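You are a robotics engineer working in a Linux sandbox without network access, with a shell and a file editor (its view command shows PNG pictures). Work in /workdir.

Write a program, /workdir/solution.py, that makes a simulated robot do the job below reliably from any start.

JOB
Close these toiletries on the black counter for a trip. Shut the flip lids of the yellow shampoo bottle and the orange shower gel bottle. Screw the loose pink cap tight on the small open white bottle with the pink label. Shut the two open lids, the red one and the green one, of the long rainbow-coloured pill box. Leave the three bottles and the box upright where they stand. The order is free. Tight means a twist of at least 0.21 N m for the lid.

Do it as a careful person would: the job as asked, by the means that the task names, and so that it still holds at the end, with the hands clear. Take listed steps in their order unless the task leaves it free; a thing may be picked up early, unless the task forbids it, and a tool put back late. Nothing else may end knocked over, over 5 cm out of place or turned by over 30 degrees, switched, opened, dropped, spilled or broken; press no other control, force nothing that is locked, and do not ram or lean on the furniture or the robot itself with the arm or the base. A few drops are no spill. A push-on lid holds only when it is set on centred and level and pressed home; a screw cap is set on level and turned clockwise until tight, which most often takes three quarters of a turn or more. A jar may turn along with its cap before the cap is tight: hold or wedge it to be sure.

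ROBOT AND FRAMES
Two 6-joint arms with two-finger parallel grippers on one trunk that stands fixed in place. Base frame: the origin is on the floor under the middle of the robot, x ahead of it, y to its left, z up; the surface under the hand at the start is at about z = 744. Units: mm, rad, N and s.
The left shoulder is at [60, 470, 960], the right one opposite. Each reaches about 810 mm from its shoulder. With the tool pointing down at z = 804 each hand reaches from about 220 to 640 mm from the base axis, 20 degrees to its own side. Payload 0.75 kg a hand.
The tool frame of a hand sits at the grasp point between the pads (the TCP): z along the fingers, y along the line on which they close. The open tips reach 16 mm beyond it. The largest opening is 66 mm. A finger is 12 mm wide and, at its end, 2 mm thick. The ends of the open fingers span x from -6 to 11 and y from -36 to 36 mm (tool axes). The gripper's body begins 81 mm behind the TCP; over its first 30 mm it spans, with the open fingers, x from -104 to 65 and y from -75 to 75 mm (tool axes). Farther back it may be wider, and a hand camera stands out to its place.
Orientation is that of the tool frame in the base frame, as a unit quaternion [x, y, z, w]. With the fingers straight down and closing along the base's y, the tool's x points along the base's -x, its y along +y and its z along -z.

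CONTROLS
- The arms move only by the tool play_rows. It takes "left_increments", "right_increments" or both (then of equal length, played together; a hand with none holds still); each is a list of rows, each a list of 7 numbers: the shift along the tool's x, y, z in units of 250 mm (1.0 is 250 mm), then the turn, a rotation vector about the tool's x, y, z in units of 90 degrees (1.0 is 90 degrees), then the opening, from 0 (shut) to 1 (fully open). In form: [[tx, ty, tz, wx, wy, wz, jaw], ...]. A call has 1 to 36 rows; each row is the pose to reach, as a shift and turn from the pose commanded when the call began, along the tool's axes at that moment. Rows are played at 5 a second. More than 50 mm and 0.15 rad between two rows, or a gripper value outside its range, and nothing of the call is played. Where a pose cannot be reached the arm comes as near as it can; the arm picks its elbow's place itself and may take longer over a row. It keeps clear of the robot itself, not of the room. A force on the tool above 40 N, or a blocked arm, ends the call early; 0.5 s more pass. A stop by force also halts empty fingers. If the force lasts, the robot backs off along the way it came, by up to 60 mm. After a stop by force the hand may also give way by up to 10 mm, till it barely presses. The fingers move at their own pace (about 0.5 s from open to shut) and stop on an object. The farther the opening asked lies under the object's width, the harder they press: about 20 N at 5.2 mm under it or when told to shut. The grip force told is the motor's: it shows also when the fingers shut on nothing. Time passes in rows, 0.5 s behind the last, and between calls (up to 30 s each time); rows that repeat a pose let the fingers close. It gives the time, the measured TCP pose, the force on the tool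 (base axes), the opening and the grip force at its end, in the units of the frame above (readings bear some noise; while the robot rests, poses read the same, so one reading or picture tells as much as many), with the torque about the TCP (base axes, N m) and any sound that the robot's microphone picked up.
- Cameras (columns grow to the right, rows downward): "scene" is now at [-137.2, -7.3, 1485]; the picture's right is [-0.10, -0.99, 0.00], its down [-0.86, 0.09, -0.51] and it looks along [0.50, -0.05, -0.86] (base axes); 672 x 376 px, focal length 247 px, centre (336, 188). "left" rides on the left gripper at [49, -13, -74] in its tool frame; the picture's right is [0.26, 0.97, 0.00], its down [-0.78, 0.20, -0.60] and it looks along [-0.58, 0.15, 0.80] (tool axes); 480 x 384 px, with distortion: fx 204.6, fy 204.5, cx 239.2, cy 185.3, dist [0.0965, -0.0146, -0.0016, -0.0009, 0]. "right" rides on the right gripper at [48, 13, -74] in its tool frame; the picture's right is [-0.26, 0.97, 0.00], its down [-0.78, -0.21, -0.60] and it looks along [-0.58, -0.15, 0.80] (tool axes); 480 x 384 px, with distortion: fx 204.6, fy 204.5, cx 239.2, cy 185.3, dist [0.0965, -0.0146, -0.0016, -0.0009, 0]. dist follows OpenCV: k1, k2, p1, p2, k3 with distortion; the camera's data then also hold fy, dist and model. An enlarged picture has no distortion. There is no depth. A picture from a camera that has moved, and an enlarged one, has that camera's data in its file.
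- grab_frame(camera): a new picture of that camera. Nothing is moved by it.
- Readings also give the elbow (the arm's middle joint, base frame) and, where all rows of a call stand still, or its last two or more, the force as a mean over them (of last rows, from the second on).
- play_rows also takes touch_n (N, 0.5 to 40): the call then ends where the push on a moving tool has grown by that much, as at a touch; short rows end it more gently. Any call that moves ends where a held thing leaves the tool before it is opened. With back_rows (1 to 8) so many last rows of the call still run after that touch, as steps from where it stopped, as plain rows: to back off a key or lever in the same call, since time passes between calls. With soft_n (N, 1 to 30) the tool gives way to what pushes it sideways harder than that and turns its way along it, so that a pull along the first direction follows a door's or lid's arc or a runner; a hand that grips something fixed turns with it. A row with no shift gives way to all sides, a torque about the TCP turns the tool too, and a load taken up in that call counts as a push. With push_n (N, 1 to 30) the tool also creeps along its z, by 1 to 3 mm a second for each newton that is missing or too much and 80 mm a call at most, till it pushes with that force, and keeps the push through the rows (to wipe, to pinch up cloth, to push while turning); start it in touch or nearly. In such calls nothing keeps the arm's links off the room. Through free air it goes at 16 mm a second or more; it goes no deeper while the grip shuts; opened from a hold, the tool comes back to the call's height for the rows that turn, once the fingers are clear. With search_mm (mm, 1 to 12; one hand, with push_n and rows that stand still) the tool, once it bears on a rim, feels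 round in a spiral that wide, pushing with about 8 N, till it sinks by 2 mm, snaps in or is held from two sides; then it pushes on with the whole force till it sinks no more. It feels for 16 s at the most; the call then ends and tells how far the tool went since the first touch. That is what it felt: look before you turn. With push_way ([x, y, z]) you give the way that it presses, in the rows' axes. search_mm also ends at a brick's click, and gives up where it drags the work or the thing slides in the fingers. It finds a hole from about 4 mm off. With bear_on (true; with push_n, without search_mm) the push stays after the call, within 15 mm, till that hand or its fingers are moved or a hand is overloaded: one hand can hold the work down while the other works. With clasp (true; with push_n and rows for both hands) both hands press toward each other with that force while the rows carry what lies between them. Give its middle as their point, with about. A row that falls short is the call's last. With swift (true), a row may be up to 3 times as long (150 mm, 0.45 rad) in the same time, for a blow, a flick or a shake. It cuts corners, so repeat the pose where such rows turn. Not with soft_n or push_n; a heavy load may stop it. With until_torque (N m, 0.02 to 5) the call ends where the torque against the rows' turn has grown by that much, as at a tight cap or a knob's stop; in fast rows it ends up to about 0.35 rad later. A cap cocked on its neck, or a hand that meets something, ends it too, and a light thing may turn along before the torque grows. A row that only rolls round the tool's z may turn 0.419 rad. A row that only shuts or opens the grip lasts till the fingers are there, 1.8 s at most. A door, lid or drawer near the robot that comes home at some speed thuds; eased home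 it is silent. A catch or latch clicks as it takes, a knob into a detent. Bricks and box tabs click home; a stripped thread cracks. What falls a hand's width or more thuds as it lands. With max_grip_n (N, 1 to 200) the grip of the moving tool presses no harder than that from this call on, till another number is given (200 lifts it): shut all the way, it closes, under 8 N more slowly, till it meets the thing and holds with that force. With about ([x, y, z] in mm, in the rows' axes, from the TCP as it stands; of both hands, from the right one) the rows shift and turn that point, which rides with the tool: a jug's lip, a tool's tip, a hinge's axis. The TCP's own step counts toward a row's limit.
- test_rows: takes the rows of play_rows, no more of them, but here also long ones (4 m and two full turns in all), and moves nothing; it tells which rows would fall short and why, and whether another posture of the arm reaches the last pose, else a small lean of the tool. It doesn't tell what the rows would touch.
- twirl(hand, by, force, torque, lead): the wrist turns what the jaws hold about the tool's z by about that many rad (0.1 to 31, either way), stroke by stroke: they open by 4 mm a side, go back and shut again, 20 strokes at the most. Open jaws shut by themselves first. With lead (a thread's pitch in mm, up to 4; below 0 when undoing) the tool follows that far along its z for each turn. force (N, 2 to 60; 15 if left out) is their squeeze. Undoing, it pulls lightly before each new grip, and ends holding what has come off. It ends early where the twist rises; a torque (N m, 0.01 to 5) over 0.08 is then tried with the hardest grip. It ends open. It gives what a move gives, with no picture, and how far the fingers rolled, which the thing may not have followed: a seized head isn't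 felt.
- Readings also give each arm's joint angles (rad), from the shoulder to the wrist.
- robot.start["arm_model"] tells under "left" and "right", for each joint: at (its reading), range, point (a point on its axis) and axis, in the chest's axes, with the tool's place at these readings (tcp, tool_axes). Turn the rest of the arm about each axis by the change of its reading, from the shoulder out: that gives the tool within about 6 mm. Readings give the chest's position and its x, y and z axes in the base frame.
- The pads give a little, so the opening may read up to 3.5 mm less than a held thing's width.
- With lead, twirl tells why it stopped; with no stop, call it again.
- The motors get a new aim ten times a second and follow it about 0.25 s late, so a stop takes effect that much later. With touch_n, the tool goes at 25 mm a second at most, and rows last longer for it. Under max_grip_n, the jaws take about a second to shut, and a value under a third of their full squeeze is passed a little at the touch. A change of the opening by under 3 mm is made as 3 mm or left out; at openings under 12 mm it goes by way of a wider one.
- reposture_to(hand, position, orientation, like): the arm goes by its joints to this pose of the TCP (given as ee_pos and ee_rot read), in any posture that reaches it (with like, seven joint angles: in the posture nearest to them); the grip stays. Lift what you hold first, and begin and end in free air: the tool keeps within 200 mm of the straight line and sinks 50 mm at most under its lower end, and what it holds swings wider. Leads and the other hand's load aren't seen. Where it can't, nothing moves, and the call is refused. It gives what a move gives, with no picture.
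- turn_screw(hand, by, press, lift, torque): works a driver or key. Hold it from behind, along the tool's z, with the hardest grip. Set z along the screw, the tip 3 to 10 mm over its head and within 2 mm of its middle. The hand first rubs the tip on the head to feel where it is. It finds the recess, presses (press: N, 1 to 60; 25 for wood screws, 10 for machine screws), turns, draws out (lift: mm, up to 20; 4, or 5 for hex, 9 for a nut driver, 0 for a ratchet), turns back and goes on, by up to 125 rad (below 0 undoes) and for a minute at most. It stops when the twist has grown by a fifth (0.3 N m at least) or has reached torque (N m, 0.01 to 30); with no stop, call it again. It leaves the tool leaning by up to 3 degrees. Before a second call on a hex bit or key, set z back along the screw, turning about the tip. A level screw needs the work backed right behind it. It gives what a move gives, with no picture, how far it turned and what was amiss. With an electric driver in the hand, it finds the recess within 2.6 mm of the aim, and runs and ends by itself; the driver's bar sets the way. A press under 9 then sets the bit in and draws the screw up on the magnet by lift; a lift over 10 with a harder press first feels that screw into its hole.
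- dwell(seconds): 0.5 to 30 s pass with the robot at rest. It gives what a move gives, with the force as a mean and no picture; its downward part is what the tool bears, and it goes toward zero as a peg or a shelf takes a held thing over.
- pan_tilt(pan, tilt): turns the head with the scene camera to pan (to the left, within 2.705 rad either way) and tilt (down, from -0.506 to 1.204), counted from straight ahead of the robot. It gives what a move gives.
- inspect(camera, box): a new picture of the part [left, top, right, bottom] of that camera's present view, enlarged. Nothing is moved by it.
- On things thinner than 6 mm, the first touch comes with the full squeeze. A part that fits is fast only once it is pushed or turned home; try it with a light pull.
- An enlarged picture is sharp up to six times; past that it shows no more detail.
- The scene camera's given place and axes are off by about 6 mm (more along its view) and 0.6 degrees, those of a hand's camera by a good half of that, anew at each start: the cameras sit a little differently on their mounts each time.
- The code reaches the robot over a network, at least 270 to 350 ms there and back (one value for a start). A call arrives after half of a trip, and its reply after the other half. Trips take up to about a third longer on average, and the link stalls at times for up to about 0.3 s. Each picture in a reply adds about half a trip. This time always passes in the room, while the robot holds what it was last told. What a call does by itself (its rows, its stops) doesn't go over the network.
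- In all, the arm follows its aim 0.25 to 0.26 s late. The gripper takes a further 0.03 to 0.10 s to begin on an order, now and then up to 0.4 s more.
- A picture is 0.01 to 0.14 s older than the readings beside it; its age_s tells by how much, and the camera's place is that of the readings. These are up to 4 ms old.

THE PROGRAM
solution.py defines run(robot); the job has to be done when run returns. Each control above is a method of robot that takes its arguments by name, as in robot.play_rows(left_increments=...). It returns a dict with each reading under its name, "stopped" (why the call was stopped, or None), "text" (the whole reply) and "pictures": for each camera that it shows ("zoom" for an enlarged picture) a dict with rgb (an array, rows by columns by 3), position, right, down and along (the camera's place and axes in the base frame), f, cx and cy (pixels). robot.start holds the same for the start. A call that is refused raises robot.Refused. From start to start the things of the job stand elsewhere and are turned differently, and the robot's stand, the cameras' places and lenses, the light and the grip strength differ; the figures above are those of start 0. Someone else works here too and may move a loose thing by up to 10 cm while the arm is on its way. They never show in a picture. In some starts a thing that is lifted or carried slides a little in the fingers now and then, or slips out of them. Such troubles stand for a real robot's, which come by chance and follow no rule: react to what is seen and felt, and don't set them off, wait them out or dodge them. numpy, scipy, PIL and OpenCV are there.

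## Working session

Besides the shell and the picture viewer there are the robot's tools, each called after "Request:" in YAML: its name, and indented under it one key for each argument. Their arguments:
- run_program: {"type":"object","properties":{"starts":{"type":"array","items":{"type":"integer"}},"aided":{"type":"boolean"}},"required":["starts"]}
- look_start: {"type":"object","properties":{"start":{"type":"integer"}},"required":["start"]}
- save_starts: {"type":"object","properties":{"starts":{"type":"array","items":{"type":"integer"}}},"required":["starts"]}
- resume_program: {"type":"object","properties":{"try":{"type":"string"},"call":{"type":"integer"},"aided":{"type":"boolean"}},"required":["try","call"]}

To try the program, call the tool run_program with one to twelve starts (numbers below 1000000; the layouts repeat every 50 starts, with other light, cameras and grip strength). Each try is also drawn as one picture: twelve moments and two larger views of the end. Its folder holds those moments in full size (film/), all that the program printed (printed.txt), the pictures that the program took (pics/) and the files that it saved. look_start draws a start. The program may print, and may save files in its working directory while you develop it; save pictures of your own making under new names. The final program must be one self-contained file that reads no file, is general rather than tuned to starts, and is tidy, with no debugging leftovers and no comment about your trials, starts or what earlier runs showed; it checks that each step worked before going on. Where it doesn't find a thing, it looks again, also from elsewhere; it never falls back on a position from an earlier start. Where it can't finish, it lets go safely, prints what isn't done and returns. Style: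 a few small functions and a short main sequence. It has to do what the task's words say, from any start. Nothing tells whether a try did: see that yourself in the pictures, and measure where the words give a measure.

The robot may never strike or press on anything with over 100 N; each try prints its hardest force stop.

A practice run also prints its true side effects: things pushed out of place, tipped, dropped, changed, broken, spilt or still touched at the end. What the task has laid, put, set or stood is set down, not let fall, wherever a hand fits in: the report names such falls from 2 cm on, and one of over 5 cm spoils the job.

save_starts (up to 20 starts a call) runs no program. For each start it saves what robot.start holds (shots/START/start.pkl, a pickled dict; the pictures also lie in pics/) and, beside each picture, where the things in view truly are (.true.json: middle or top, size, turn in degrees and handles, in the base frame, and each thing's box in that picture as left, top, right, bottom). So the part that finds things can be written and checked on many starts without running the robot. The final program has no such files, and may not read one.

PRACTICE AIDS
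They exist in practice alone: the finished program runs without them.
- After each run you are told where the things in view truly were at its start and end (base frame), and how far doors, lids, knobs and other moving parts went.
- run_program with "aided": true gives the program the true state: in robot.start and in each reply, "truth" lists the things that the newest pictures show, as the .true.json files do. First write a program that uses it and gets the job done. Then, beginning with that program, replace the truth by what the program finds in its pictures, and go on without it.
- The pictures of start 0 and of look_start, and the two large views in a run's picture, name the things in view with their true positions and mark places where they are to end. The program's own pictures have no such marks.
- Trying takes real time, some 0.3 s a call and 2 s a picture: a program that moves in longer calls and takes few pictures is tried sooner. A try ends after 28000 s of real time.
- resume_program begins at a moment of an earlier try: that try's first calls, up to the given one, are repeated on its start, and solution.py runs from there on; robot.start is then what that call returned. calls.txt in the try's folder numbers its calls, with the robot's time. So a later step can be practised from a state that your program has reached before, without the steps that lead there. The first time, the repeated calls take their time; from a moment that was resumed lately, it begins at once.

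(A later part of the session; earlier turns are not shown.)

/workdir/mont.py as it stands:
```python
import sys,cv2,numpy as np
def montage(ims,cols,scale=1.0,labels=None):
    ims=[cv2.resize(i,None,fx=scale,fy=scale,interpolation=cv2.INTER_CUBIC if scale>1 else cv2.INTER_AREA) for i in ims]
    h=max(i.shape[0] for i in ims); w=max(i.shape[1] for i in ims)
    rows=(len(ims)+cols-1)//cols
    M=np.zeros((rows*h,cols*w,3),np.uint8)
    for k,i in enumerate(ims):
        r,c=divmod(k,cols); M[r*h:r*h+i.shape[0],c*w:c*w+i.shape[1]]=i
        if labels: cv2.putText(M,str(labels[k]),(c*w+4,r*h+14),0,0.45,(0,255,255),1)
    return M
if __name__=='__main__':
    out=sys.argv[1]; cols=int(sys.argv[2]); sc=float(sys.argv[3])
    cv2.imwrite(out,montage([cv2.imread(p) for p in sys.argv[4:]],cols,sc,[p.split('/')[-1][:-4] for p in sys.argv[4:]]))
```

```bash
cd /workdir; cat > dev/an5.py <<'E'
import pickle,numpy as np,sys
np.set_printoptions(suppress=True,linewidth=200,precision=2)
L=pickle.load(open(sys.argv[1]+'/log.pkl','rb')); pq=L[0][3]
for tag,t,c,q,tau,F,p,r in L:
    print('%-5s %5.1f'%(tag,t),'lag',''.join('%4d'%x for x in np.round((c-q)*1000)),' dq',''.join('%4d'%x for x in np.round((q-pq)*1000)),' tau',''.join('%6.2f'%x for x in tau)); pq=q
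E
python3 dev/an5.py runs/005_start0; python3 mont.py tmp/m.png 2 1.3 runs/005_start0/v_g?.png
```

```text
go      4.4 lag   -4 -23   5   0  -1  -2  dq    0   0   0   0   0   0  tau   0.35 -1.02 -6.00  0.10 -3.94  0.04
dwell   5.8 lag   -2 -22   1   0   1  -2  dq   -2  -1   4   0  -2   0  tau   0.40 -0.46 -5.38  0.12 -3.74  0.09
dwell   7.7 lag   -2 -20   1   0   1  -1  dq    0  -2   0   0   0  -1  tau   0.36 -0.22 -4.83  0.12 -3.47  0.03
dwell  10.6 lag   -2 -18   0   0   3  -1  dq    0  -2   1   0  -2   0  tau   0.14  0.30 -3.74  0.01 -2.95  0.03
dwell  15.5 lag   -1 -16  -2   0   3  -1  dq   -1  -2   2   0   0   0  tau  -0.36  0.18 -3.05 -0.22 -2.38  0.06
dwell  24.6 lag   -1 -13  -4  -2   3  -1  dq    0  -3   2   2   0   0  tau  -0.03  0.53 -1.69 -0.00 -1.53  0.07
dwell  41.5 lag   -1  -8  -4  -2   5  -1  dq    0  -5   0   0  -2   0  tau   0.17  0.27 -1.03  0.07 -0.96  0.04
step   42.5 lag    4 -13   1   0   0   3  dq    0   0   0   3   0   1  tau  -0.29  1.44  0.47 -0.20 -0.58 -0.02
step   43.6 lag    6 -18   6  -4  -5   4  dq    3   0   0   9   0   4  tau  -0.52 -0.60 -4.32 -0.29 -2.83 -0.04
step   44.7 lag    4 -23   8  -2  -3   4  dq    7   0   3   3  -7   5  tau  -0.08 -0.54 -5.60 -0.05 -3.88 -0.01
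step   45.8 lag    5 -26   9  -1  -5   5  dq    4  -2   4   4  -3   4  tau  -0.34 -0.73 -5.95 -0.20 -4.06  0.03
step   46.8 lag    3 -27  13   1  -8   3  dq    7  -4   1   3  -2   7  tau  -0.91 -0.30 -4.86 -0.46 -3.41 -0.03
step   48.0 lag    7 -24   7  -1  -4   7  dq    1  -8  11   7  -9   1  tau  -0.41 -0.84 -5.96 -0.18 -3.97 -0.05
step   49.2 lag    3 -27   9   2  -6   3  dq    9  -2   3   2  -3   9  tau  -0.41 -0.68 -6.05 -0.20 -4.09 -0.04
step   50.4 lag    6 -22   3  -2  -2   6  dq    2 -10  11   9  -9   2  tau  -0.44 -0.69 -5.94 -0.19 -4.00 -0.06
step   51.5 lag    4 -23   6   1  -5   4  dq    7  -4   2   2  -2   7  tau  -0.23 -0.85 -5.99 -0.04 -3.97 -0.02
step   52.7 lag    6 -19   1  -1   2   6  dq    3  -9  10   7 -12   3  tau  -0.45 -0.24 -4.45 -0.19 -3.22  0.01
step   53.8 lag    2 -24   6   4  -3   2  dq    9   0   0   0   0   9  tau  -0.00  0.69 -3.50 -0.03 -3.03 -0.03
step   54.9 lag    5 -22   4   2  -1   5  dq    2  -7   7   7  -7   2  tau  -0.78 -0.58 -5.75 -0.29 -3.90 -0.06
step   56.0 lag    2 -22   5   4  -1   3  dq    8  -5   4   3  -5   7  tau  -0.25 -0.27 -5.66 -0.04 -4.00 -0.03
step   57.2 lag    5 -24   5   0  -1   5  dq    2  -3   5   9  -5   3  tau  -0.84  1.27 -1.29 -0.48 -1.93 -0.05
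step   58.2 lag    0 -17   0  -3   4   0  dq    0  -2   0  -2   0   0  tau   0.21  1.15 -1.67  0.22 -2.18  0.01
step   59.3 lag   -3 -12  -5  -1   2  -3  dq   -2   0   0  -7   7  -2  tau   0.24  1.39  0.23  0.18 -0.84  0.06
step   60.5 lag    0  -7 -10  -6   7   0  dq   -8   0   0   0   0  -8  tau   0.07  1.60  0.80  0.09 -0.39  0.05
step   61.6 lag   -1  -2 -15  -4   9  -1  dq   -4   0   0  -7   3  -4  tau   0.68  1.84  2.46  0.32  0.77  0.01
step   62.7 lag    1   5 -16  -6   7   1  dq   -7  -2  -4  -3   7  -7  tau  -0.16  1.33  2.36 -0.04  1.11  0.04
step   63.8 lag    1  10  -7  -5   0  -1  dq   -5   0 -14  -6  12  -3  tau   0.34  1.59  5.53  0.13  3.16  0.03
step   64.9 lag    0  13  -9  -5   3  -2  dq   -4   2  -3  -5   2  -4  tau   0.20  0.10  2.29  0.12  1.97  0.03
step   66.0 lag    0  13  -7  -5  -1  -2  dq   -5   5  -7  -5   9  -5  tau   0.40  2.08  6.25  0.17  3.45  0.04
step   67.1 lag    0  18 -12  -8   4  -2  dq   -5   0   0  -2   0  -5  tau   0.30  1.74  5.65  0.08  3.17  0.00
step   68.1 lag    0  18 -12 -10   2  -2  dq   -5   5  -5  -3   7  -5  tau   0.41  1.71  5.90  0.19  3.39  0.01
step   69.3 lag   -3  19 -15  -4   5  -5  dq   -2   4  -2 -11   2  -2  tau   0.38  1.83  5.42  0.20  3.12 -0.00
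step   70.4 lag   -3  15 -11  -4   3  -5  dq   -5   9  -9  -5   7  -5  tau   0.35  2.22  6.16  0.16  3.30  0.04
step   71.4 lag   -1  15 -11  -5   1  -3  dq   -7   5  -5  -4   7  -7  tau   0.38  1.93  5.79  0.25  3.22  0.03
step   72.5 lag   -1  17 -12 -10   5  -1  dq   -5   3  -4   0   1  -7  tau   0.38  1.68  5.69  0.24  3.32  0.04
step   73.6 lag    4  12  -6  -5   0   4  dq    0   0  -1   0   0   0  tau  -0.32  0.96  3.62 -0.11  2.24 -0.07
step   74.7 lag    8   7  -1  -4  -5   6  dq    1   0   0   4   0   3  tau  -0.28  0.23  0.92 -0.24  0.83 -0.09
step   75.8 lag    2   2   4   1  -5   4  dq   11   0   0   0  -5   7  tau   0.27 -0.62 -0.99  0.14 -0.21 -0.02
step   76.9 lag    7  -3   8  -4  -5   7  dq    0   0   1  10  -5   2  tau  -0.94 -1.47 -3.39 -0.50 -1.60 -0.01
step   78.1 lag    5  -8   2  -1   1   5  dq    7   0  11   2 -11   7  tau   0.08 -1.36 -4.75  0.01 -2.74 -0.04
step   79.2 lag    5 -13   5   2  -3   5  dq    5   0   2   2  -1   5  tau  -0.44 -0.23 -3.43 -0.27 -2.60 -0.02
step   80.4 lag    5 -18   5  -2  -2   5  dq    5   0   5   9  -6   5  tau  -0.32 -0.71 -5.31 -0.15 -3.51 -0.04
step   81.7 lag    3 -20   1   2   1   3  dq    7  -3   9   1  -8   7  tau  -0.47 -0.48 -4.98 -0.22 -3.38 -0.05
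step   82.8 lag    1 -23   6   7  -4   1  dq    7  -2   0   0   0   7  tau  -0.15  0.09 -4.30 -0.09 -3.26 -0.05
step   83.9 lag    2 -19   3   3   0   2  dq    4  -9   8   9  -9   4  tau  -0.69 -0.71 -5.87 -0.30 -3.91 -0.04
step   85.1 lag    4 -23   6   1  -5   4  dq    3  -1   2   7   0   3  tau  -0.52 -0.62 -5.71 -0.17 -3.86 -0.02
step   86.2 lag    2 -24   7   6  -5   4  dq    7  -4   4   0  -5   5  tau  -0.63 -1.03 -6.10 -0.24 -3.90 -0.03
step   87.3 lag    2 -20   4   4   1   3  dq    5  -9   8   7 -11   6  tau  -0.54 -0.79 -6.06 -0.20 -4.02 -0.04
step   88.5 lag    3 -25   9   4  -4   3  dq    4   0   0   5   0   5  tau  -0.20 -0.34 -5.35 -0.02 -3.79 -0.09
dwell  89.8 lag    1 -24   5   4  -1   3  dq    2  -1   4   0  -3   0  tau  -0.51 -0.52 -5.46 -0.14 -3.70 -0.05
dwell  91.7 lag    1 -22   5   4  -1   3  dq    0  -2   0   0   0   0  tau  -0.33 -0.60 -4.92 -0.04 -3.29 -0.03
dwell  94.6 lag    1 -22   3   4  -1   3  dq    0   0   2   0   0   0  tau  -0.43  0.09 -3.74 -0.16 -2.80 -0.08
dwell  99.4 lag    1 -18   2   4   1   3  dq    0  -4   1   0  -2   0  tau   0.04  0.53 -2.57  0.03 -2.13 -0.02
big   100.9 lag   -1  15 -11 -11   5  -4  dq  -98  67 -87 -85  96 -93  tau  -0.21  2.18  6.25  0.09  3.48  0.05
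dwell 102.4 lag   -1  14  -9 -11   3  -4  dq    0   1  -2   0   2   0  tau   0.45  1.60  5.56  0.35  3.28  0.01
dwell 104.3 lag   -1  14  -8 -11   3  -4  dq    0   0  -1   0   0   0  tau   0.36  0.87  4.26  0.34  2.69  0.03
big   105.8 lag    3 -22   5   5  -3   1  dq   96 -64  87  84 -94  95  tau  -0.83 -0.73 -5.87 -0.28 -3.90 -0.01
dwell 107.3 lag    3 -20   3  -2   1   1  dq    0  -2   2   7  -4   0  tau  -0.42  0.73 -2.58 -0.25 -2.60 -0.04
dwell 109.2 lag    3 -18   3  -2  -1   1  dq    0  -2   0   0   2   0  tau  -0.24  0.48 -3.82 -0.05 -3.22 -0.01
big   110.6 lag   -1  19 -15 -11   7  -4  dq  -96  63 -82 -91  92 -95  tau   0.21  1.71  5.77  0.32  3.40  0.05
dwell 112.0 lag    1  17 -11 -11   5  -4  dq   -2   2  -4   0   2   0  tau   0.50  1.46  5.37  0.40  3.18  0.02
dwell 113.9 lag    1  15  -9 -11   5  -4  dq    0   2  -2   0   0   0  tau   0.33  1.42  4.68  0.33  2.70  0.05
big   115.4 lag    5 -22   5   4  -1   1  dq   96 -63  86  85 -94  95  tau  -0.51 -0.97 -6.28 -0.12 -4.09 -0.07
dwell 116.8 lag    3 -20   3   2  -1   1  dq    2  -2   2   2   0   0  tau  -0.57 -0.76 -5.50 -0.18 -3.57 -0.03
dwell 118.6 lag    3 -20   2   2   1   1  dq    0   0   1   0  -2   0  tau  -0.59 -0.12 -4.70 -0.20 -3.37 -0.02
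```

View /workdir/tmp/m.png

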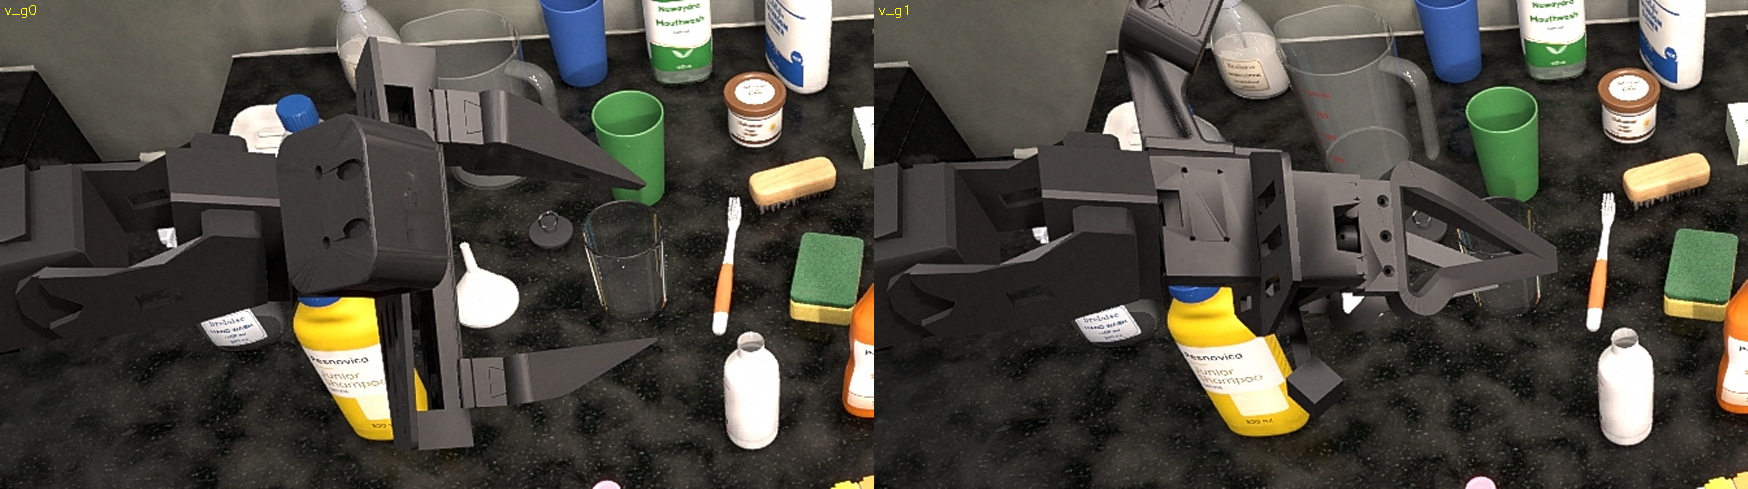

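```bash
cd /workdir; mkdir -p src; cat > src/a_head.py <<'E'
"""Close the toiletries on the counter: two flip lids, two pill box lids and a screw cap.

The head camera makes a map of the counter's grain. The hand cameras find themselves on that
map, which calibrates both arms. Things are found by fitting simple coloured shapes to pictures.
Units are mm, rad and N; a thing's pose is (x, y, yaw) on the counter.
"""
import itertools

import cv2
import numpy as np
from scipy.optimize import least_squares, minimize
from scipy.spatial.transform import Rotation

COUNTER = 744.0
UP = np.array([0.0, 0.0, 1.0])


class Trouble(Exception):
    """A step did not work."""


# ---------------------------------------------------------------- geometry

def rot_x(a):
    return np.array([[1, 0, 0], [0, np.cos(a), -np.sin(a)], [0, np.sin(a), np.cos(a)]])


def rot_y(a):
    return np.array([[np.cos(a), 0, np.sin(a)], [0, 1, 0], [-np.sin(a), 0, np.cos(a)]])


def rot_z(a):
    return np.array([[np.cos(a), -np.sin(a), 0], [np.sin(a), np.cos(a), 0], [0, 0, 1]])


def turn(vector):
    return Rotation.from_rotvec(vector).as_matrix()


def turn_between(a, b):
    """The rotation vector, in the axes of a, that takes the orientation a to b."""
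    return Rotation.from_matrix(a.T @ b).as_rotvec()


def wrap(angle):
    return (angle + np.pi) % (2 * np.pi) - np.pi


def pointing(heading, dip=np.pi / 2, roll=0.0):
    """The tool's axes with its fingers toward a heading, dipped below the horizontal."""
    return rot_z(heading) @ rot_y(np.pi / 2 + dip) @ rot_z(roll)


def placed(points, pose):
    """Points of a thing, in the base frame."""
    return np.asarray(points, float) @ rot_z(pose[2]).T + [pose[0], pose[1], COUNTER]


E
cat > src/b_cam.py <<'E'
# ---------------------------------------------------------------- cameras and the counter's map

class View:
    """A picture with its camera."""

    def __init__(self, picture):
        self.rgb = picture["rgb"]
        self.place = np.array(picture["position"], float)
        axes = np.column_stack([picture["right"], picture["down"], picture["along"]])
        self.axes = Rotation.from_matrix(axes).as_matrix()
        self.focal = np.array([picture["f"], picture.get("fy", picture["f"])])
        self.centre = np.array([picture["cx"], picture["cy"]])
        self.lens = picture.get("dist", np.zeros(5))

    def project(self, points):
        local = (points - self.place) @ self.axes
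        x, y = (np.clip(local[..., i] / np.maximum(local[..., 2], 1e-3), -2, 2) for i in (0, 1))
        k1, k2, p1, p2, _ = self.lens
        r2 = np.minimum(x * x + y * y, 3.0)
        gain = 1 + k1 * r2 + k2 * r2 * r2
        bent = (x * gain + 2 * p1 * x * y + p2 * (r2 + 2 * x * x),
                y * gain + 2 * p2 * x * y + p1 * (r2 + 2 * y * y))
        return np.stack(bent, -1) * self.focal + self.centre


def sample(image, pixels):
    """The image's values at an array of pixels of any shape; zero outside it."""
    flat = pixels.reshape(-1, 2).astype(np.float32)
    block = np.resize(flat, (len(flat) // 1024 + 1, 1024, 2))
    values = cv2.remap(image, block, None, cv2.INTER_LINEAR)
    return values.ravel()[:len(flat)].reshape(pixels.shape[:-1])


def counter_point(row, column, cell):
    return np.stack(np.broadcast_arrays(150.0 + row * cell, -520.0 + column * cell, COUNTER), -1)


def grain(view, cell):
    """The counter's grain as seen from straight above, and where bare counter is in sight."""
    soft = cv2.GaussianBlur(view.rgb.astype(np.float32), (0, 0), 1.5)
    high, low = soft.max(2), soft.min(2)
    bare = cv2.erode(np.float32((high < 165) & (high - low < 0.3 * high + 14)), np.ones((5, 5)))
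    grey = cv2.GaussianBlur(view.rgb.mean(2, dtype=np.float32), (0, 0), 0.27 * cell)
    pixels = view.project(counter_point(*np.indices((630 // cell, 1080 // cell)), cell))
    seen = np.float32(sample(bare, pixels) > 0.99)
    level = np.log(sample(grey, pixels) + 12) * seen
    fine, coarse = (cv2.GaussianBlur(level, (0, 0), s) / (cv2.GaussianBlur(seen, (0, 0), s) + 1e-4)
                    for s in (0.9, 5.5))
    return (fine - coarse) * seen, seen


def peak_offset(three):
    return 0.5 * (three[0] - three[2]) / (three[0] - 2 * three[1] + three[2] - 1e-9)


class CounterMap:
    """The counter's grain as the head camera sees it."""

    def __init__(self, views):
        self.layers = {}
        for cell in (3, 1):
            total, count = np.sum([grain(view, cell) for view in views], axis=0)
            self.layers[cell] = total / np.maximum(count, 1), np.minimum(count, 1)

    def match(self, view, cell, half, reach):
        """Where the view puts patches of the counter, and where they are on the map."""
        known, mapped = self.layers[cell]
        image, seen = grain(view, cell)
        cover = cv2.blur(seen, (2 * half, 2 * half)) * cv2.blur(mapped, (2 * half, 2 * half))
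        rim, pairs = half + reach, []
        for i, j in itertools.product(*(range(rim, n - rim, 18 // cell) for n in image.shape)):
            if cover[i, j] < 0.75:
                continue
            patch = image[i - half:i + half + 1, j - half:j + half + 1]
            fit = cv2.matchTemplate(known[i - rim:i + rim + 1, j - rim:j + rim + 1], patch,
                                    cv2.TM_CCOEFF_NORMED)
            _, best, _, (b, a) = cv2.minMaxLoc(fit)
            if best > 0.45 and 0 < a < 2 * reach and 0 < b < 2 * reach:
                pairs.append([i, j, i + a - reach + peak_offset(fit[a - 1:a + 2, b]),
                              j + b - reach + peak_offset(fit[a, b - 1:b + 2])])
        pairs = np.reshape(pairs, (-1, 4)).T
        return counter_point(*pairs[:2], cell), counter_point(*pairs[2:], cell)

    def locate(self, view):
        """Correct the view's camera pose from the grain that it shows. False if that fails."""
        for cell, half, reach, slack in ((3, 9, 20, 7.0), (3, 9, 4, 3.0), (1, 18, 5, 1.5), (1, 18, 3, 1.0)):
            believed, actual = self.match(view, cell, half, reach)
            if len(actual) < 25:
                return False
            good = cv2.findHomography(believed[:, :2], actual[:, :2], cv2.RANSAC, slack)[1].ravel() > 0
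            if good.sum() < 25:
                return False
            pixels, place, axes = view.project(believed[good]), view.place, view.axes

            def misfit(x):
                view.place, view.axes = place + x[:3], turn(x[3:] / 200) @ axes
                return np.append(view.project(actual[good]) - pixels, 0.02 * x)

            misfit(least_squares(misfit, np.zeros(6), loss="soft_l1", f_scale=0.3 * slack).x)
        return True


E
cat > src/c_see.py <<'E'
# ---------------------------------------------------------------- the things and how they look

def ring(z, depth, width=None):
    a = np.linspace(0, 2 * np.pi, 24, endpoint=False)
    return np.column_stack([depth * np.cos(a), (width or depth) * np.sin(a), np.full(24, float(z))])


def stack(*rings):
    return np.vstack([ring(*r) for r in rings])


def block(xs, ys, zs):
    return np.array(list(itertools.product(xs, ys, zs)), float)


class Lid:
    """A hinged lid. Its points run from the hinge along -x when it is shut."""

    def __init__(self, name, colour, hinge, shape, length, top):
        self.name, self.colour, self.hinge = name, colour, np.array(hinge, float)
        self.shape, self.length, self.top = shape, length, top

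    def at(self, points, angle):
        return np.asarray(points, float) @ rot_y(angle).T + self.hinge


class Thing:
    """Convex parts, each a colour and points from the foot's middle, and hinged lids."""

    def __init__(self, name, parts, lids=(), is_round=False):
        self.name, self.parts, self.lids, self.is_round = name, parts, lids, is_round


def flip_lid(name, colour, height, radius):
    shape = stack((0, radius), (9, radius)) - [radius, 0, 0]
    return Lid(name, colour, (radius, 0, height), shape, 2 * radius, 9.0)


def pill_lid(colour, day):
    shape = block((-42, 0), (-12, 12), (0, 2))
    return Lid(colour + " pill box lid", colour, (21.5, 26 * (day - 3), 23), shape, 43.0, 2.0)


CAP = Thing("pink cap", [("pink", stack((0, 14), (17, 14), (18, 13)))], is_round=True)
BOTTLE = Thing("white bottle", [("white", stack((0, 21), (4, 24), (98, 24), (108, 21), (119, 12))),
                                ("white", stack((119, 11.5), (133, 11.5)))], is_round=True)
SHAMPOO = Thing("shampoo bottle", [("yellow", stack((0, 20, 35), (8, 22, 38), (145, 22, 38), (175, 18, 20))),
                                   ("blue", stack((176, 20), (195, 20)))],
                [flip_lid("shampoo lid", "blue", 196, 20.3)])
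GEL = Thing("shower gel bottle", [("orange", stack((0, 19, 31), (8, 21, 34), (70, 19, 30))),
                                  ("orange", stack((70, 19, 30), (125, 21, 34), (156, 17, 19))),
                                  ("white", stack((157, 19.5), (175, 19.5)))],
            [flip_lid("shower gel lid", "white", 177, 19.5)])
RAINBOW = [pill_lid(colour, day) for day, colour in
           enumerate(("red", "orange", "yellow", "green", "cyan", "violet", "magenta"))]
PILL_BOX = Thing("pill box", [(lid.colour, lid.at(lid.shape, 0)) for lid in RAINBOW
                              if lid.colour not in ("red", "green")], [RAINBOW[0], RAINBOW[3]])

HUES = {"red": (357, 14), "orange": (27, 14), "yellow": (51, 14), "green": (125, 35), "cyan": (195, 20),
        "blue": (217, 20), "violet": (250, 22), "magenta": (305, 22), "pink": (335, 35)}


def ramp(value, low, high):
    return np.clip((value - low) / (high - low), 0, 1)


def tint(view, colour):
    """How much each pixel has this colour, from 0 to 1."""
    hue, saturation, value = cv2.split(cv2.cvtColor(view.rgb.astype(np.float32) / 255, cv2.COLOR_RGB2HSV))
    if colour == "white":
        return ramp(value, 0.45, 0.75) * ramp(saturation, 0.4, 0.2)
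    middle, spread = HUES[colour]
    near = ramp(np.abs((hue - middle + 180) % 360 - 180), 1.4 * spread, 0.8 * spread)
    if colour == "pink":
        glare = ramp(value, 0.9, 0.98) * ramp(saturation, 0.15, 0.08)
        return np.maximum(near * ramp(saturation, 0.04, 0.12) * ramp(value, 0.4, 0.7), 0.8 * glare)
    return near * ramp(saturation, 0.2, 0.4) * ramp(value, 0.15, 0.35)


def outline_fit(view, tints, parts, pose, blur):
    """How well the colours change across the outlines of the parts at this pose, up to 1."""
    scores = []
    for colour, points in parts:
        hull = cv2.convexHull(np.float32(view.project(placed(points, pose))))[:, 0]
        hull = np.vstack([hull, hull[:1]])
        length = np.append(0, np.cumsum(np.linalg.norm(np.diff(hull, axis=0), axis=1)))
        edge = np.column_stack([np.interp(np.linspace(0, length[-1], 97), length, c) for c in hull.T])
        step = np.diff(edge, axis=0)
        out = step[:, ::-1] * [1, -1] / (np.linalg.norm(step, axis=1, keepdims=True) + 1e-9)
        across = edge[:-1] + step / 2 + out * blur * np.array([-1, -0.6, -0.2, 0.2, 0.6, 1])[:, None, None]
        values = sample(tints[colour], across)
        scores.append((values[:3].mean() - values[3:].mean(), length[-1]))
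    scores, weights = np.transpose(scores)
    return np.average(scores, weights=weights + 1e-9)


def candidates(view, tints, thing, near):
    """The poses on a grid at which the middles of the thing's parts have the right colours."""
    low, high = ((180, -420), (680, 460)) if near is None else (near[:2] - 125, near[:2] + 125)
    spots = block(np.arange(low[0], high[0], 5), np.arange(low[1], high[1], 5), [COUNTER])
    spots = spots[:, None] + [0, 0, 0]
    poses, scores = [], []
    for yaw in [0.0] if thing.is_round else np.arange(-np.pi, np.pi, np.pi / 30):
        probes = [(colour, (0.4 * p.mean(0) + 0.6 * p[::max(1, len(p) // 8) | 1]) @ rot_z(yaw).T)
                  for colour, p in thing.parts]
        score = np.mean([sample(tints[c], view.project(spots + p)).mean(1) for c, p in probes], axis=0)
        best = np.argsort(-score)[:400 if thing.is_round else 8]
        poses += [(x, y, yaw) for x, y, _ in spots[best[score[best] > 0.3], 0]]
    return np.array(poses)


def find(view, thing, near=None):
    """The thing's pose and how well it fits the picture."""
    tints = {colour: cv2.GaussianBlur(tint(view, colour), (0, 0), 0.7) for colour, _ in thing.parts}
    poses = candidates(view, tints, thing, near)
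    if len(poses) == 0:
        return None, 0.0
    per_mm = lambda pose: view.focal[0] / np.linalg.norm(placed(thing.parts[-1][1].mean(0), pose) - view.place)
    rough = [outline_fit(view, tints, thing.parts, pose, 6 * per_mm(pose)) for pose in poses]
    results = []
    for pose in poses[np.argsort(rough)[-4:]]:
        for blur in (5 * per_mm(pose), max(2.0, 1.5 * per_mm(pose))):
            steps = np.diag([3.0, 3.0, 0.06])[:2 if thing.is_round else 3]
            best = minimize(lambda x: -outline_fit(view, tints, thing.parts, pose + x @ steps, blur),
                            np.zeros(len(steps)), method="Nelder-Mead",
                            options=dict(initial_simplex=np.eye(len(steps) + 1, len(steps)), xatol=0.03, fatol=1))
            pose = pose + best.x @ steps
        results.append((pose, -best.fun))
    return max(results, key=lambda result: result[1])


E
cat > dev/an6.py <<'E'
import sys,pickle,time,glob; sys.path.insert(0,'.')
from mont import montage
exec(''.join(open('src/%s.py'%n).read() for n in ('a_head','b_cam','c_see')))
np.set_printoptions(suppress=True,linewidth=200,precision=2)
ld=lambda p: pickle.load(open(p,'rb'))
def draw(im,view,parts,pose,sc,col=(0,255,0)):
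    for c,p in parts:
        h=cv2.convexHull(np.float32((view.project(placed(p,pose))+0.5)*sc-0.5))
        cv2.polylines(im,[np.int32(h*16)],True,col,1,cv2.LINE_AA,4)
if __name__=='__main__':
    D='runs/003_start0/'
    M=CounterMap([View(ld(p)['pic']) for p in sorted(glob.glob('runs/004_start0/rec_map_[0-9]*.pkl'))])
    ims=[]
    for tag,th in [('z_sh',SHAMPOO),('z_gel',GEL),('z_bot',BOTTLE),('z_pill',PILL_BOX),('z_cap',CAP),('l4',SHAMPOO),('r2',GEL),('r3',BOTTLE),('r1',PILL_BOX),('l2',CAP),('l5',SHAMPOO),('r1',GEL)]:
        v=View(ld(D+'rec_%s.pkl'%tag)['pic'])
        if tag[0]!='z': print(M.locate(v))
        t=time.time(); pose,sc=find(v,th); print(tag,th.name,pose,round(sc,2),'%.1fs'%(time.time()-t))
        S=2
        im=cv2.resize(v.rgb[:,:,::-1],None,fx=S,fy=S,interpolation=cv2.INTER_CUBIC)
        draw(im,v,th.parts,pose,S)
        for l in th.lids: draw(im,v,[(0,l.at(l.shape,np.radians(80 if th is PILL_BOX else 50)))],pose,S,(255,0,255))
        u=v.project(placed(np.vstack([p for _,p in th.parts]).mean(0),pose))*S
        x0=int(np.clip(u[0]-250,0,im.shape[1]-500)); y0=int(np.clip(u[1]-300,0,im.shape[0]-600))
        ims.append(im[y0:y0+600,x0:x0+500])
    cv2.imwrite('tmp/m.png',montage(ims,4))
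E
python3 dev/an6.py
```

```text
z_sh shampoo bottle [440.43 278.55   0.13] 0.43 1.0s
z_gel shower gel bottle [ 418.23 -176.8     3.04] 0.23 1.5s
z_bot white bottle [398.47 -55.68   0.  ] 0.36 0.2s
z_pill pill box [ 287.74 -105.17    0.15] 0.52 2.2s
z_cap pink cap [331.75  81.58   0.  ] 0.67 0.1s
True
l4 shampoo bottle [444.42 279.59  -0.06] 0.23 0.9s
True
r2 shower gel bottle [ 421.27 -177.79    3.12] 0.22 1.5s
True
r3 white bottle [398.69 -55.67   0.  ] 0.27 0.2s
True
r1 pill box [ 287.85 -105.23    0.15] 0.48 2.3s
True
l2 pink cap [331.69  81.6    0.  ] 0.67 0.1s
True
l5 shampoo bottle [443.96 280.5   -2.88] 0.27 1.0s
True
r1 shower gel bottle [ 417.77 -175.78   -0.21] 0.25 1.4s
```

View /workdir/tmp/m.png

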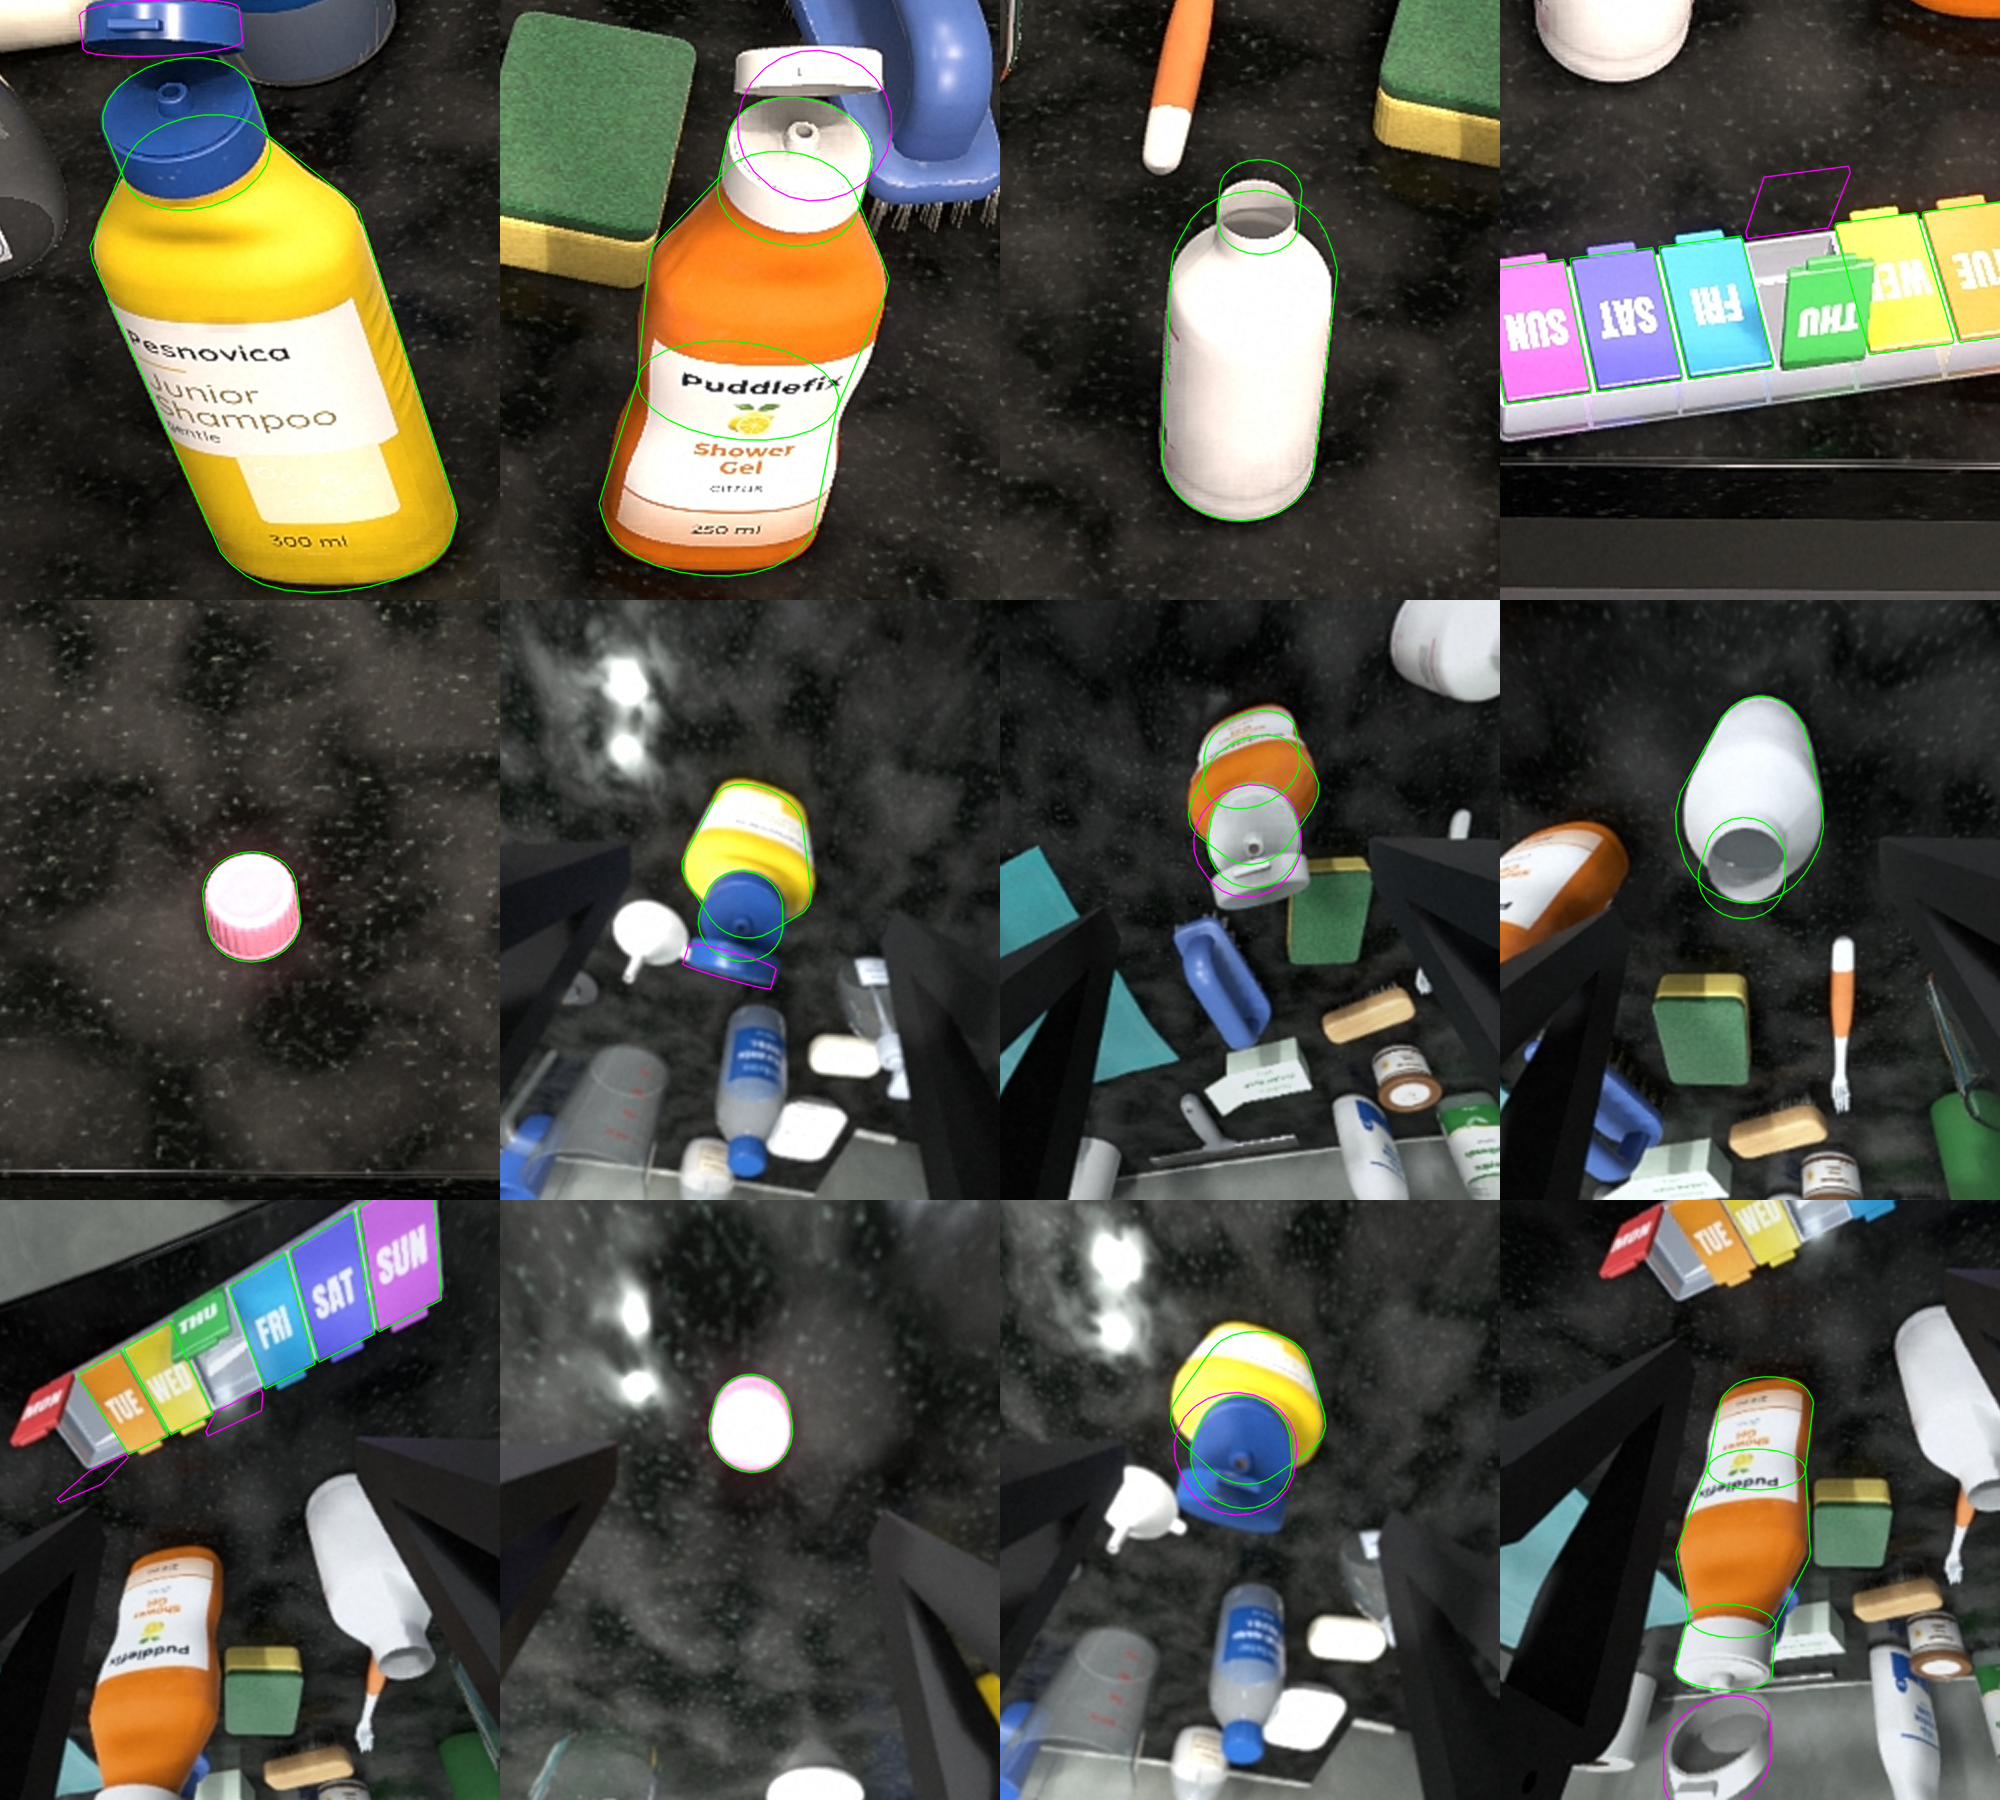

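```bash
cd /workdir; cat > dev/an7.py <<'E'
import sys; sys.path.insert(0,'dev')
exec(open('dev/an6.py').read().split("if __name__")[0])
import os
if not os.path.exists('tmp/views0.pkl'):
    M=CounterMap([View(ld(p)['pic']) for p in sorted(glob.glob('runs/004_start0/rec_map_[0-9]*.pkl'))])
    V={}
    for p in sorted(glob.glob('runs/003_start0/rec_*.pkl')+glob.glob('runs/004_start0/rec_[lr][0-9][0-9].pkl')):
        r=ld(p); v=View(r['pic']); tag=p.split('rec_')[1][:-4]
        if r['cam']!='scene' and not M.locate(v): print('lost',tag); continue
        V[tag]=v
    pickle.dump(V,open('tmp/views0.pkl','wb'))
V=ld('tmp/views0.pkl')
def sring(z,d,w,e):
    a=np.linspace(0,2*np.pi,24,endpoint=False); f=lambda c: np.sign(c)*np.abs(c)**e
    return np.column_stack([d*f(np.cos(a)),w*f(np.sin(a)),np.full(24,z)])
def flipmodel(x,c1,c2):
    z0,d0,w0,z1,d1,w1,e,z2,r,h,hz,t,hx,rl,z3,d3,w3=x
    lid=(stack((0,rl),(t,rl))-[hx,0,0])@rot_y(np.radians(50)).T+[hx,0,hz]
    return [(c1,np.vstack([sring(z0,d0,w0,e/10),sring(z1,d1,w1,e/10),sring(z3,d3,w3,e/10),ring(z2,r-1)])),(c2,stack((z2,r),(h,r))),(c2,lid)]
def botmodel(x):
    r0,z1,r,z2,z3,r3,z4,rn,h=x
    return [('white',stack((0,r0),(z1,r),(z2,r),(z3,r3),(z4,rn))),('white',stack((z4,rn),(h,rn)))]
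def capmodel(x): return [('pink',stack((0,x[0]),(x[1],x[0]),(x[2],x[3])))]
jobs=[('sh',lambda x:flipmodel(x,'yellow','blue'),[2,21,36,140,22,38,8,176,20,195,196,9,20.3,20,150,22,36],[442.5,279.5,0],['z_sh','l4','l5','l00','l03','l06','l07','l09','l01']),
('gel',lambda x:flipmodel(x,'orange','white'),[100,20,31,120,21,34,8,157,19.5,175,177,9,19.5,19.5,130,20,31],[420,-178.5,0],['z_gel','z_bot','r1','r2','r00','r01','r02','r05','r07']),
('bot',botmodel,[21,4,24,92,101,20,110,11,124],[398.6,-55.7,0],['z_bot','z_gel','r3','r2','r01','r05','r04','l02','r03']),
('cap',capmodel,[14,17,18,13],[331.7,81.6,0],['z_cap','z_pill','l2','l1','l3'])]
ims=[]
for name,f,x0,pose,tags in jobs:
    x0=np.array(x0,float); pose=np.array(pose,float)
    vs=[V[t] for t in tags]; T=[{c:cv2.GaussianBlur(tint(v,c),(0,0),0.7) for c,_ in f(x0)} for v in vs]
    def cost(y,blur):
        parts=f(x0+y[2:]); P=pose+[y[0],y[1],0]
        return -sum(outline_fit(v,t,[p],P,blur*(2 if tg[0]=='z' else 1)) for v,t,tg in zip(vs,T,tags) for p in parts)+2e-4*(y**2).sum()
    y=np.zeros(len(x0)+2)
    for blur in (3,1.5):
        for step in (2,1,0.5,0.25):
            for it in range(3):
                for i in range(len(y)):
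                    c=[cost(y+np.eye(len(y))[i]*d*step,blur) for d in (0,-1,1)]; y[i]+=(0,-1,1)[np.argmin(c)]*step
    print(name,pose[:2]+y[:2],x0+y[2:],cost(y,1.5))
    for v in vs[:4]:
        S=2; im=cv2.resize(v.rgb[:,:,::-1],None,fx=S,fy=S,interpolation=cv2.INTER_CUBIC); P=pose+[y[0],y[1],0]; parts=f(x0+y[2:])
        draw(im,v,parts,P,S)
        u=v.project(placed(parts[-1][1].mean(0)*[1,1,0.8],P))*S
        x1=int(np.clip(u[0]-200,0,im.shape[1]-400)); y1=int(np.clip(u[1]-200,0,im.shape[0]-400))
        ims.append(im[y1:y1+400,x1:x1+400])
cv2.imwrite('tmp/m.png',montage(ims[:12],4))
E
python3 dev/an7.py
```

```text
sh [442.75 280.  ] [  5.25  24.    39.25 139.    19.75  39.5    7.5  179.75  20.   194.25 196.25   9.    20.3   20.   143.5   24.    37.25] -9.004681752038001
gel [ 419.75 -177.75] [104.5   20.5   35.5  117.5   23.5   34.75   8.25 160.25  19.   174.25 175.75   9.25  19.    19.25 130.25  20.25  30.  ] -9.223908103631437
bot [398.6  -55.45] [ 21.75   5.25  23.75  89.5   97.5   17.   102.25  13.   121.75] -5.029037597990036
cap [331.95  81.6 ] [14.   15.75 17.75 12.75] -3.2541934832572936
```

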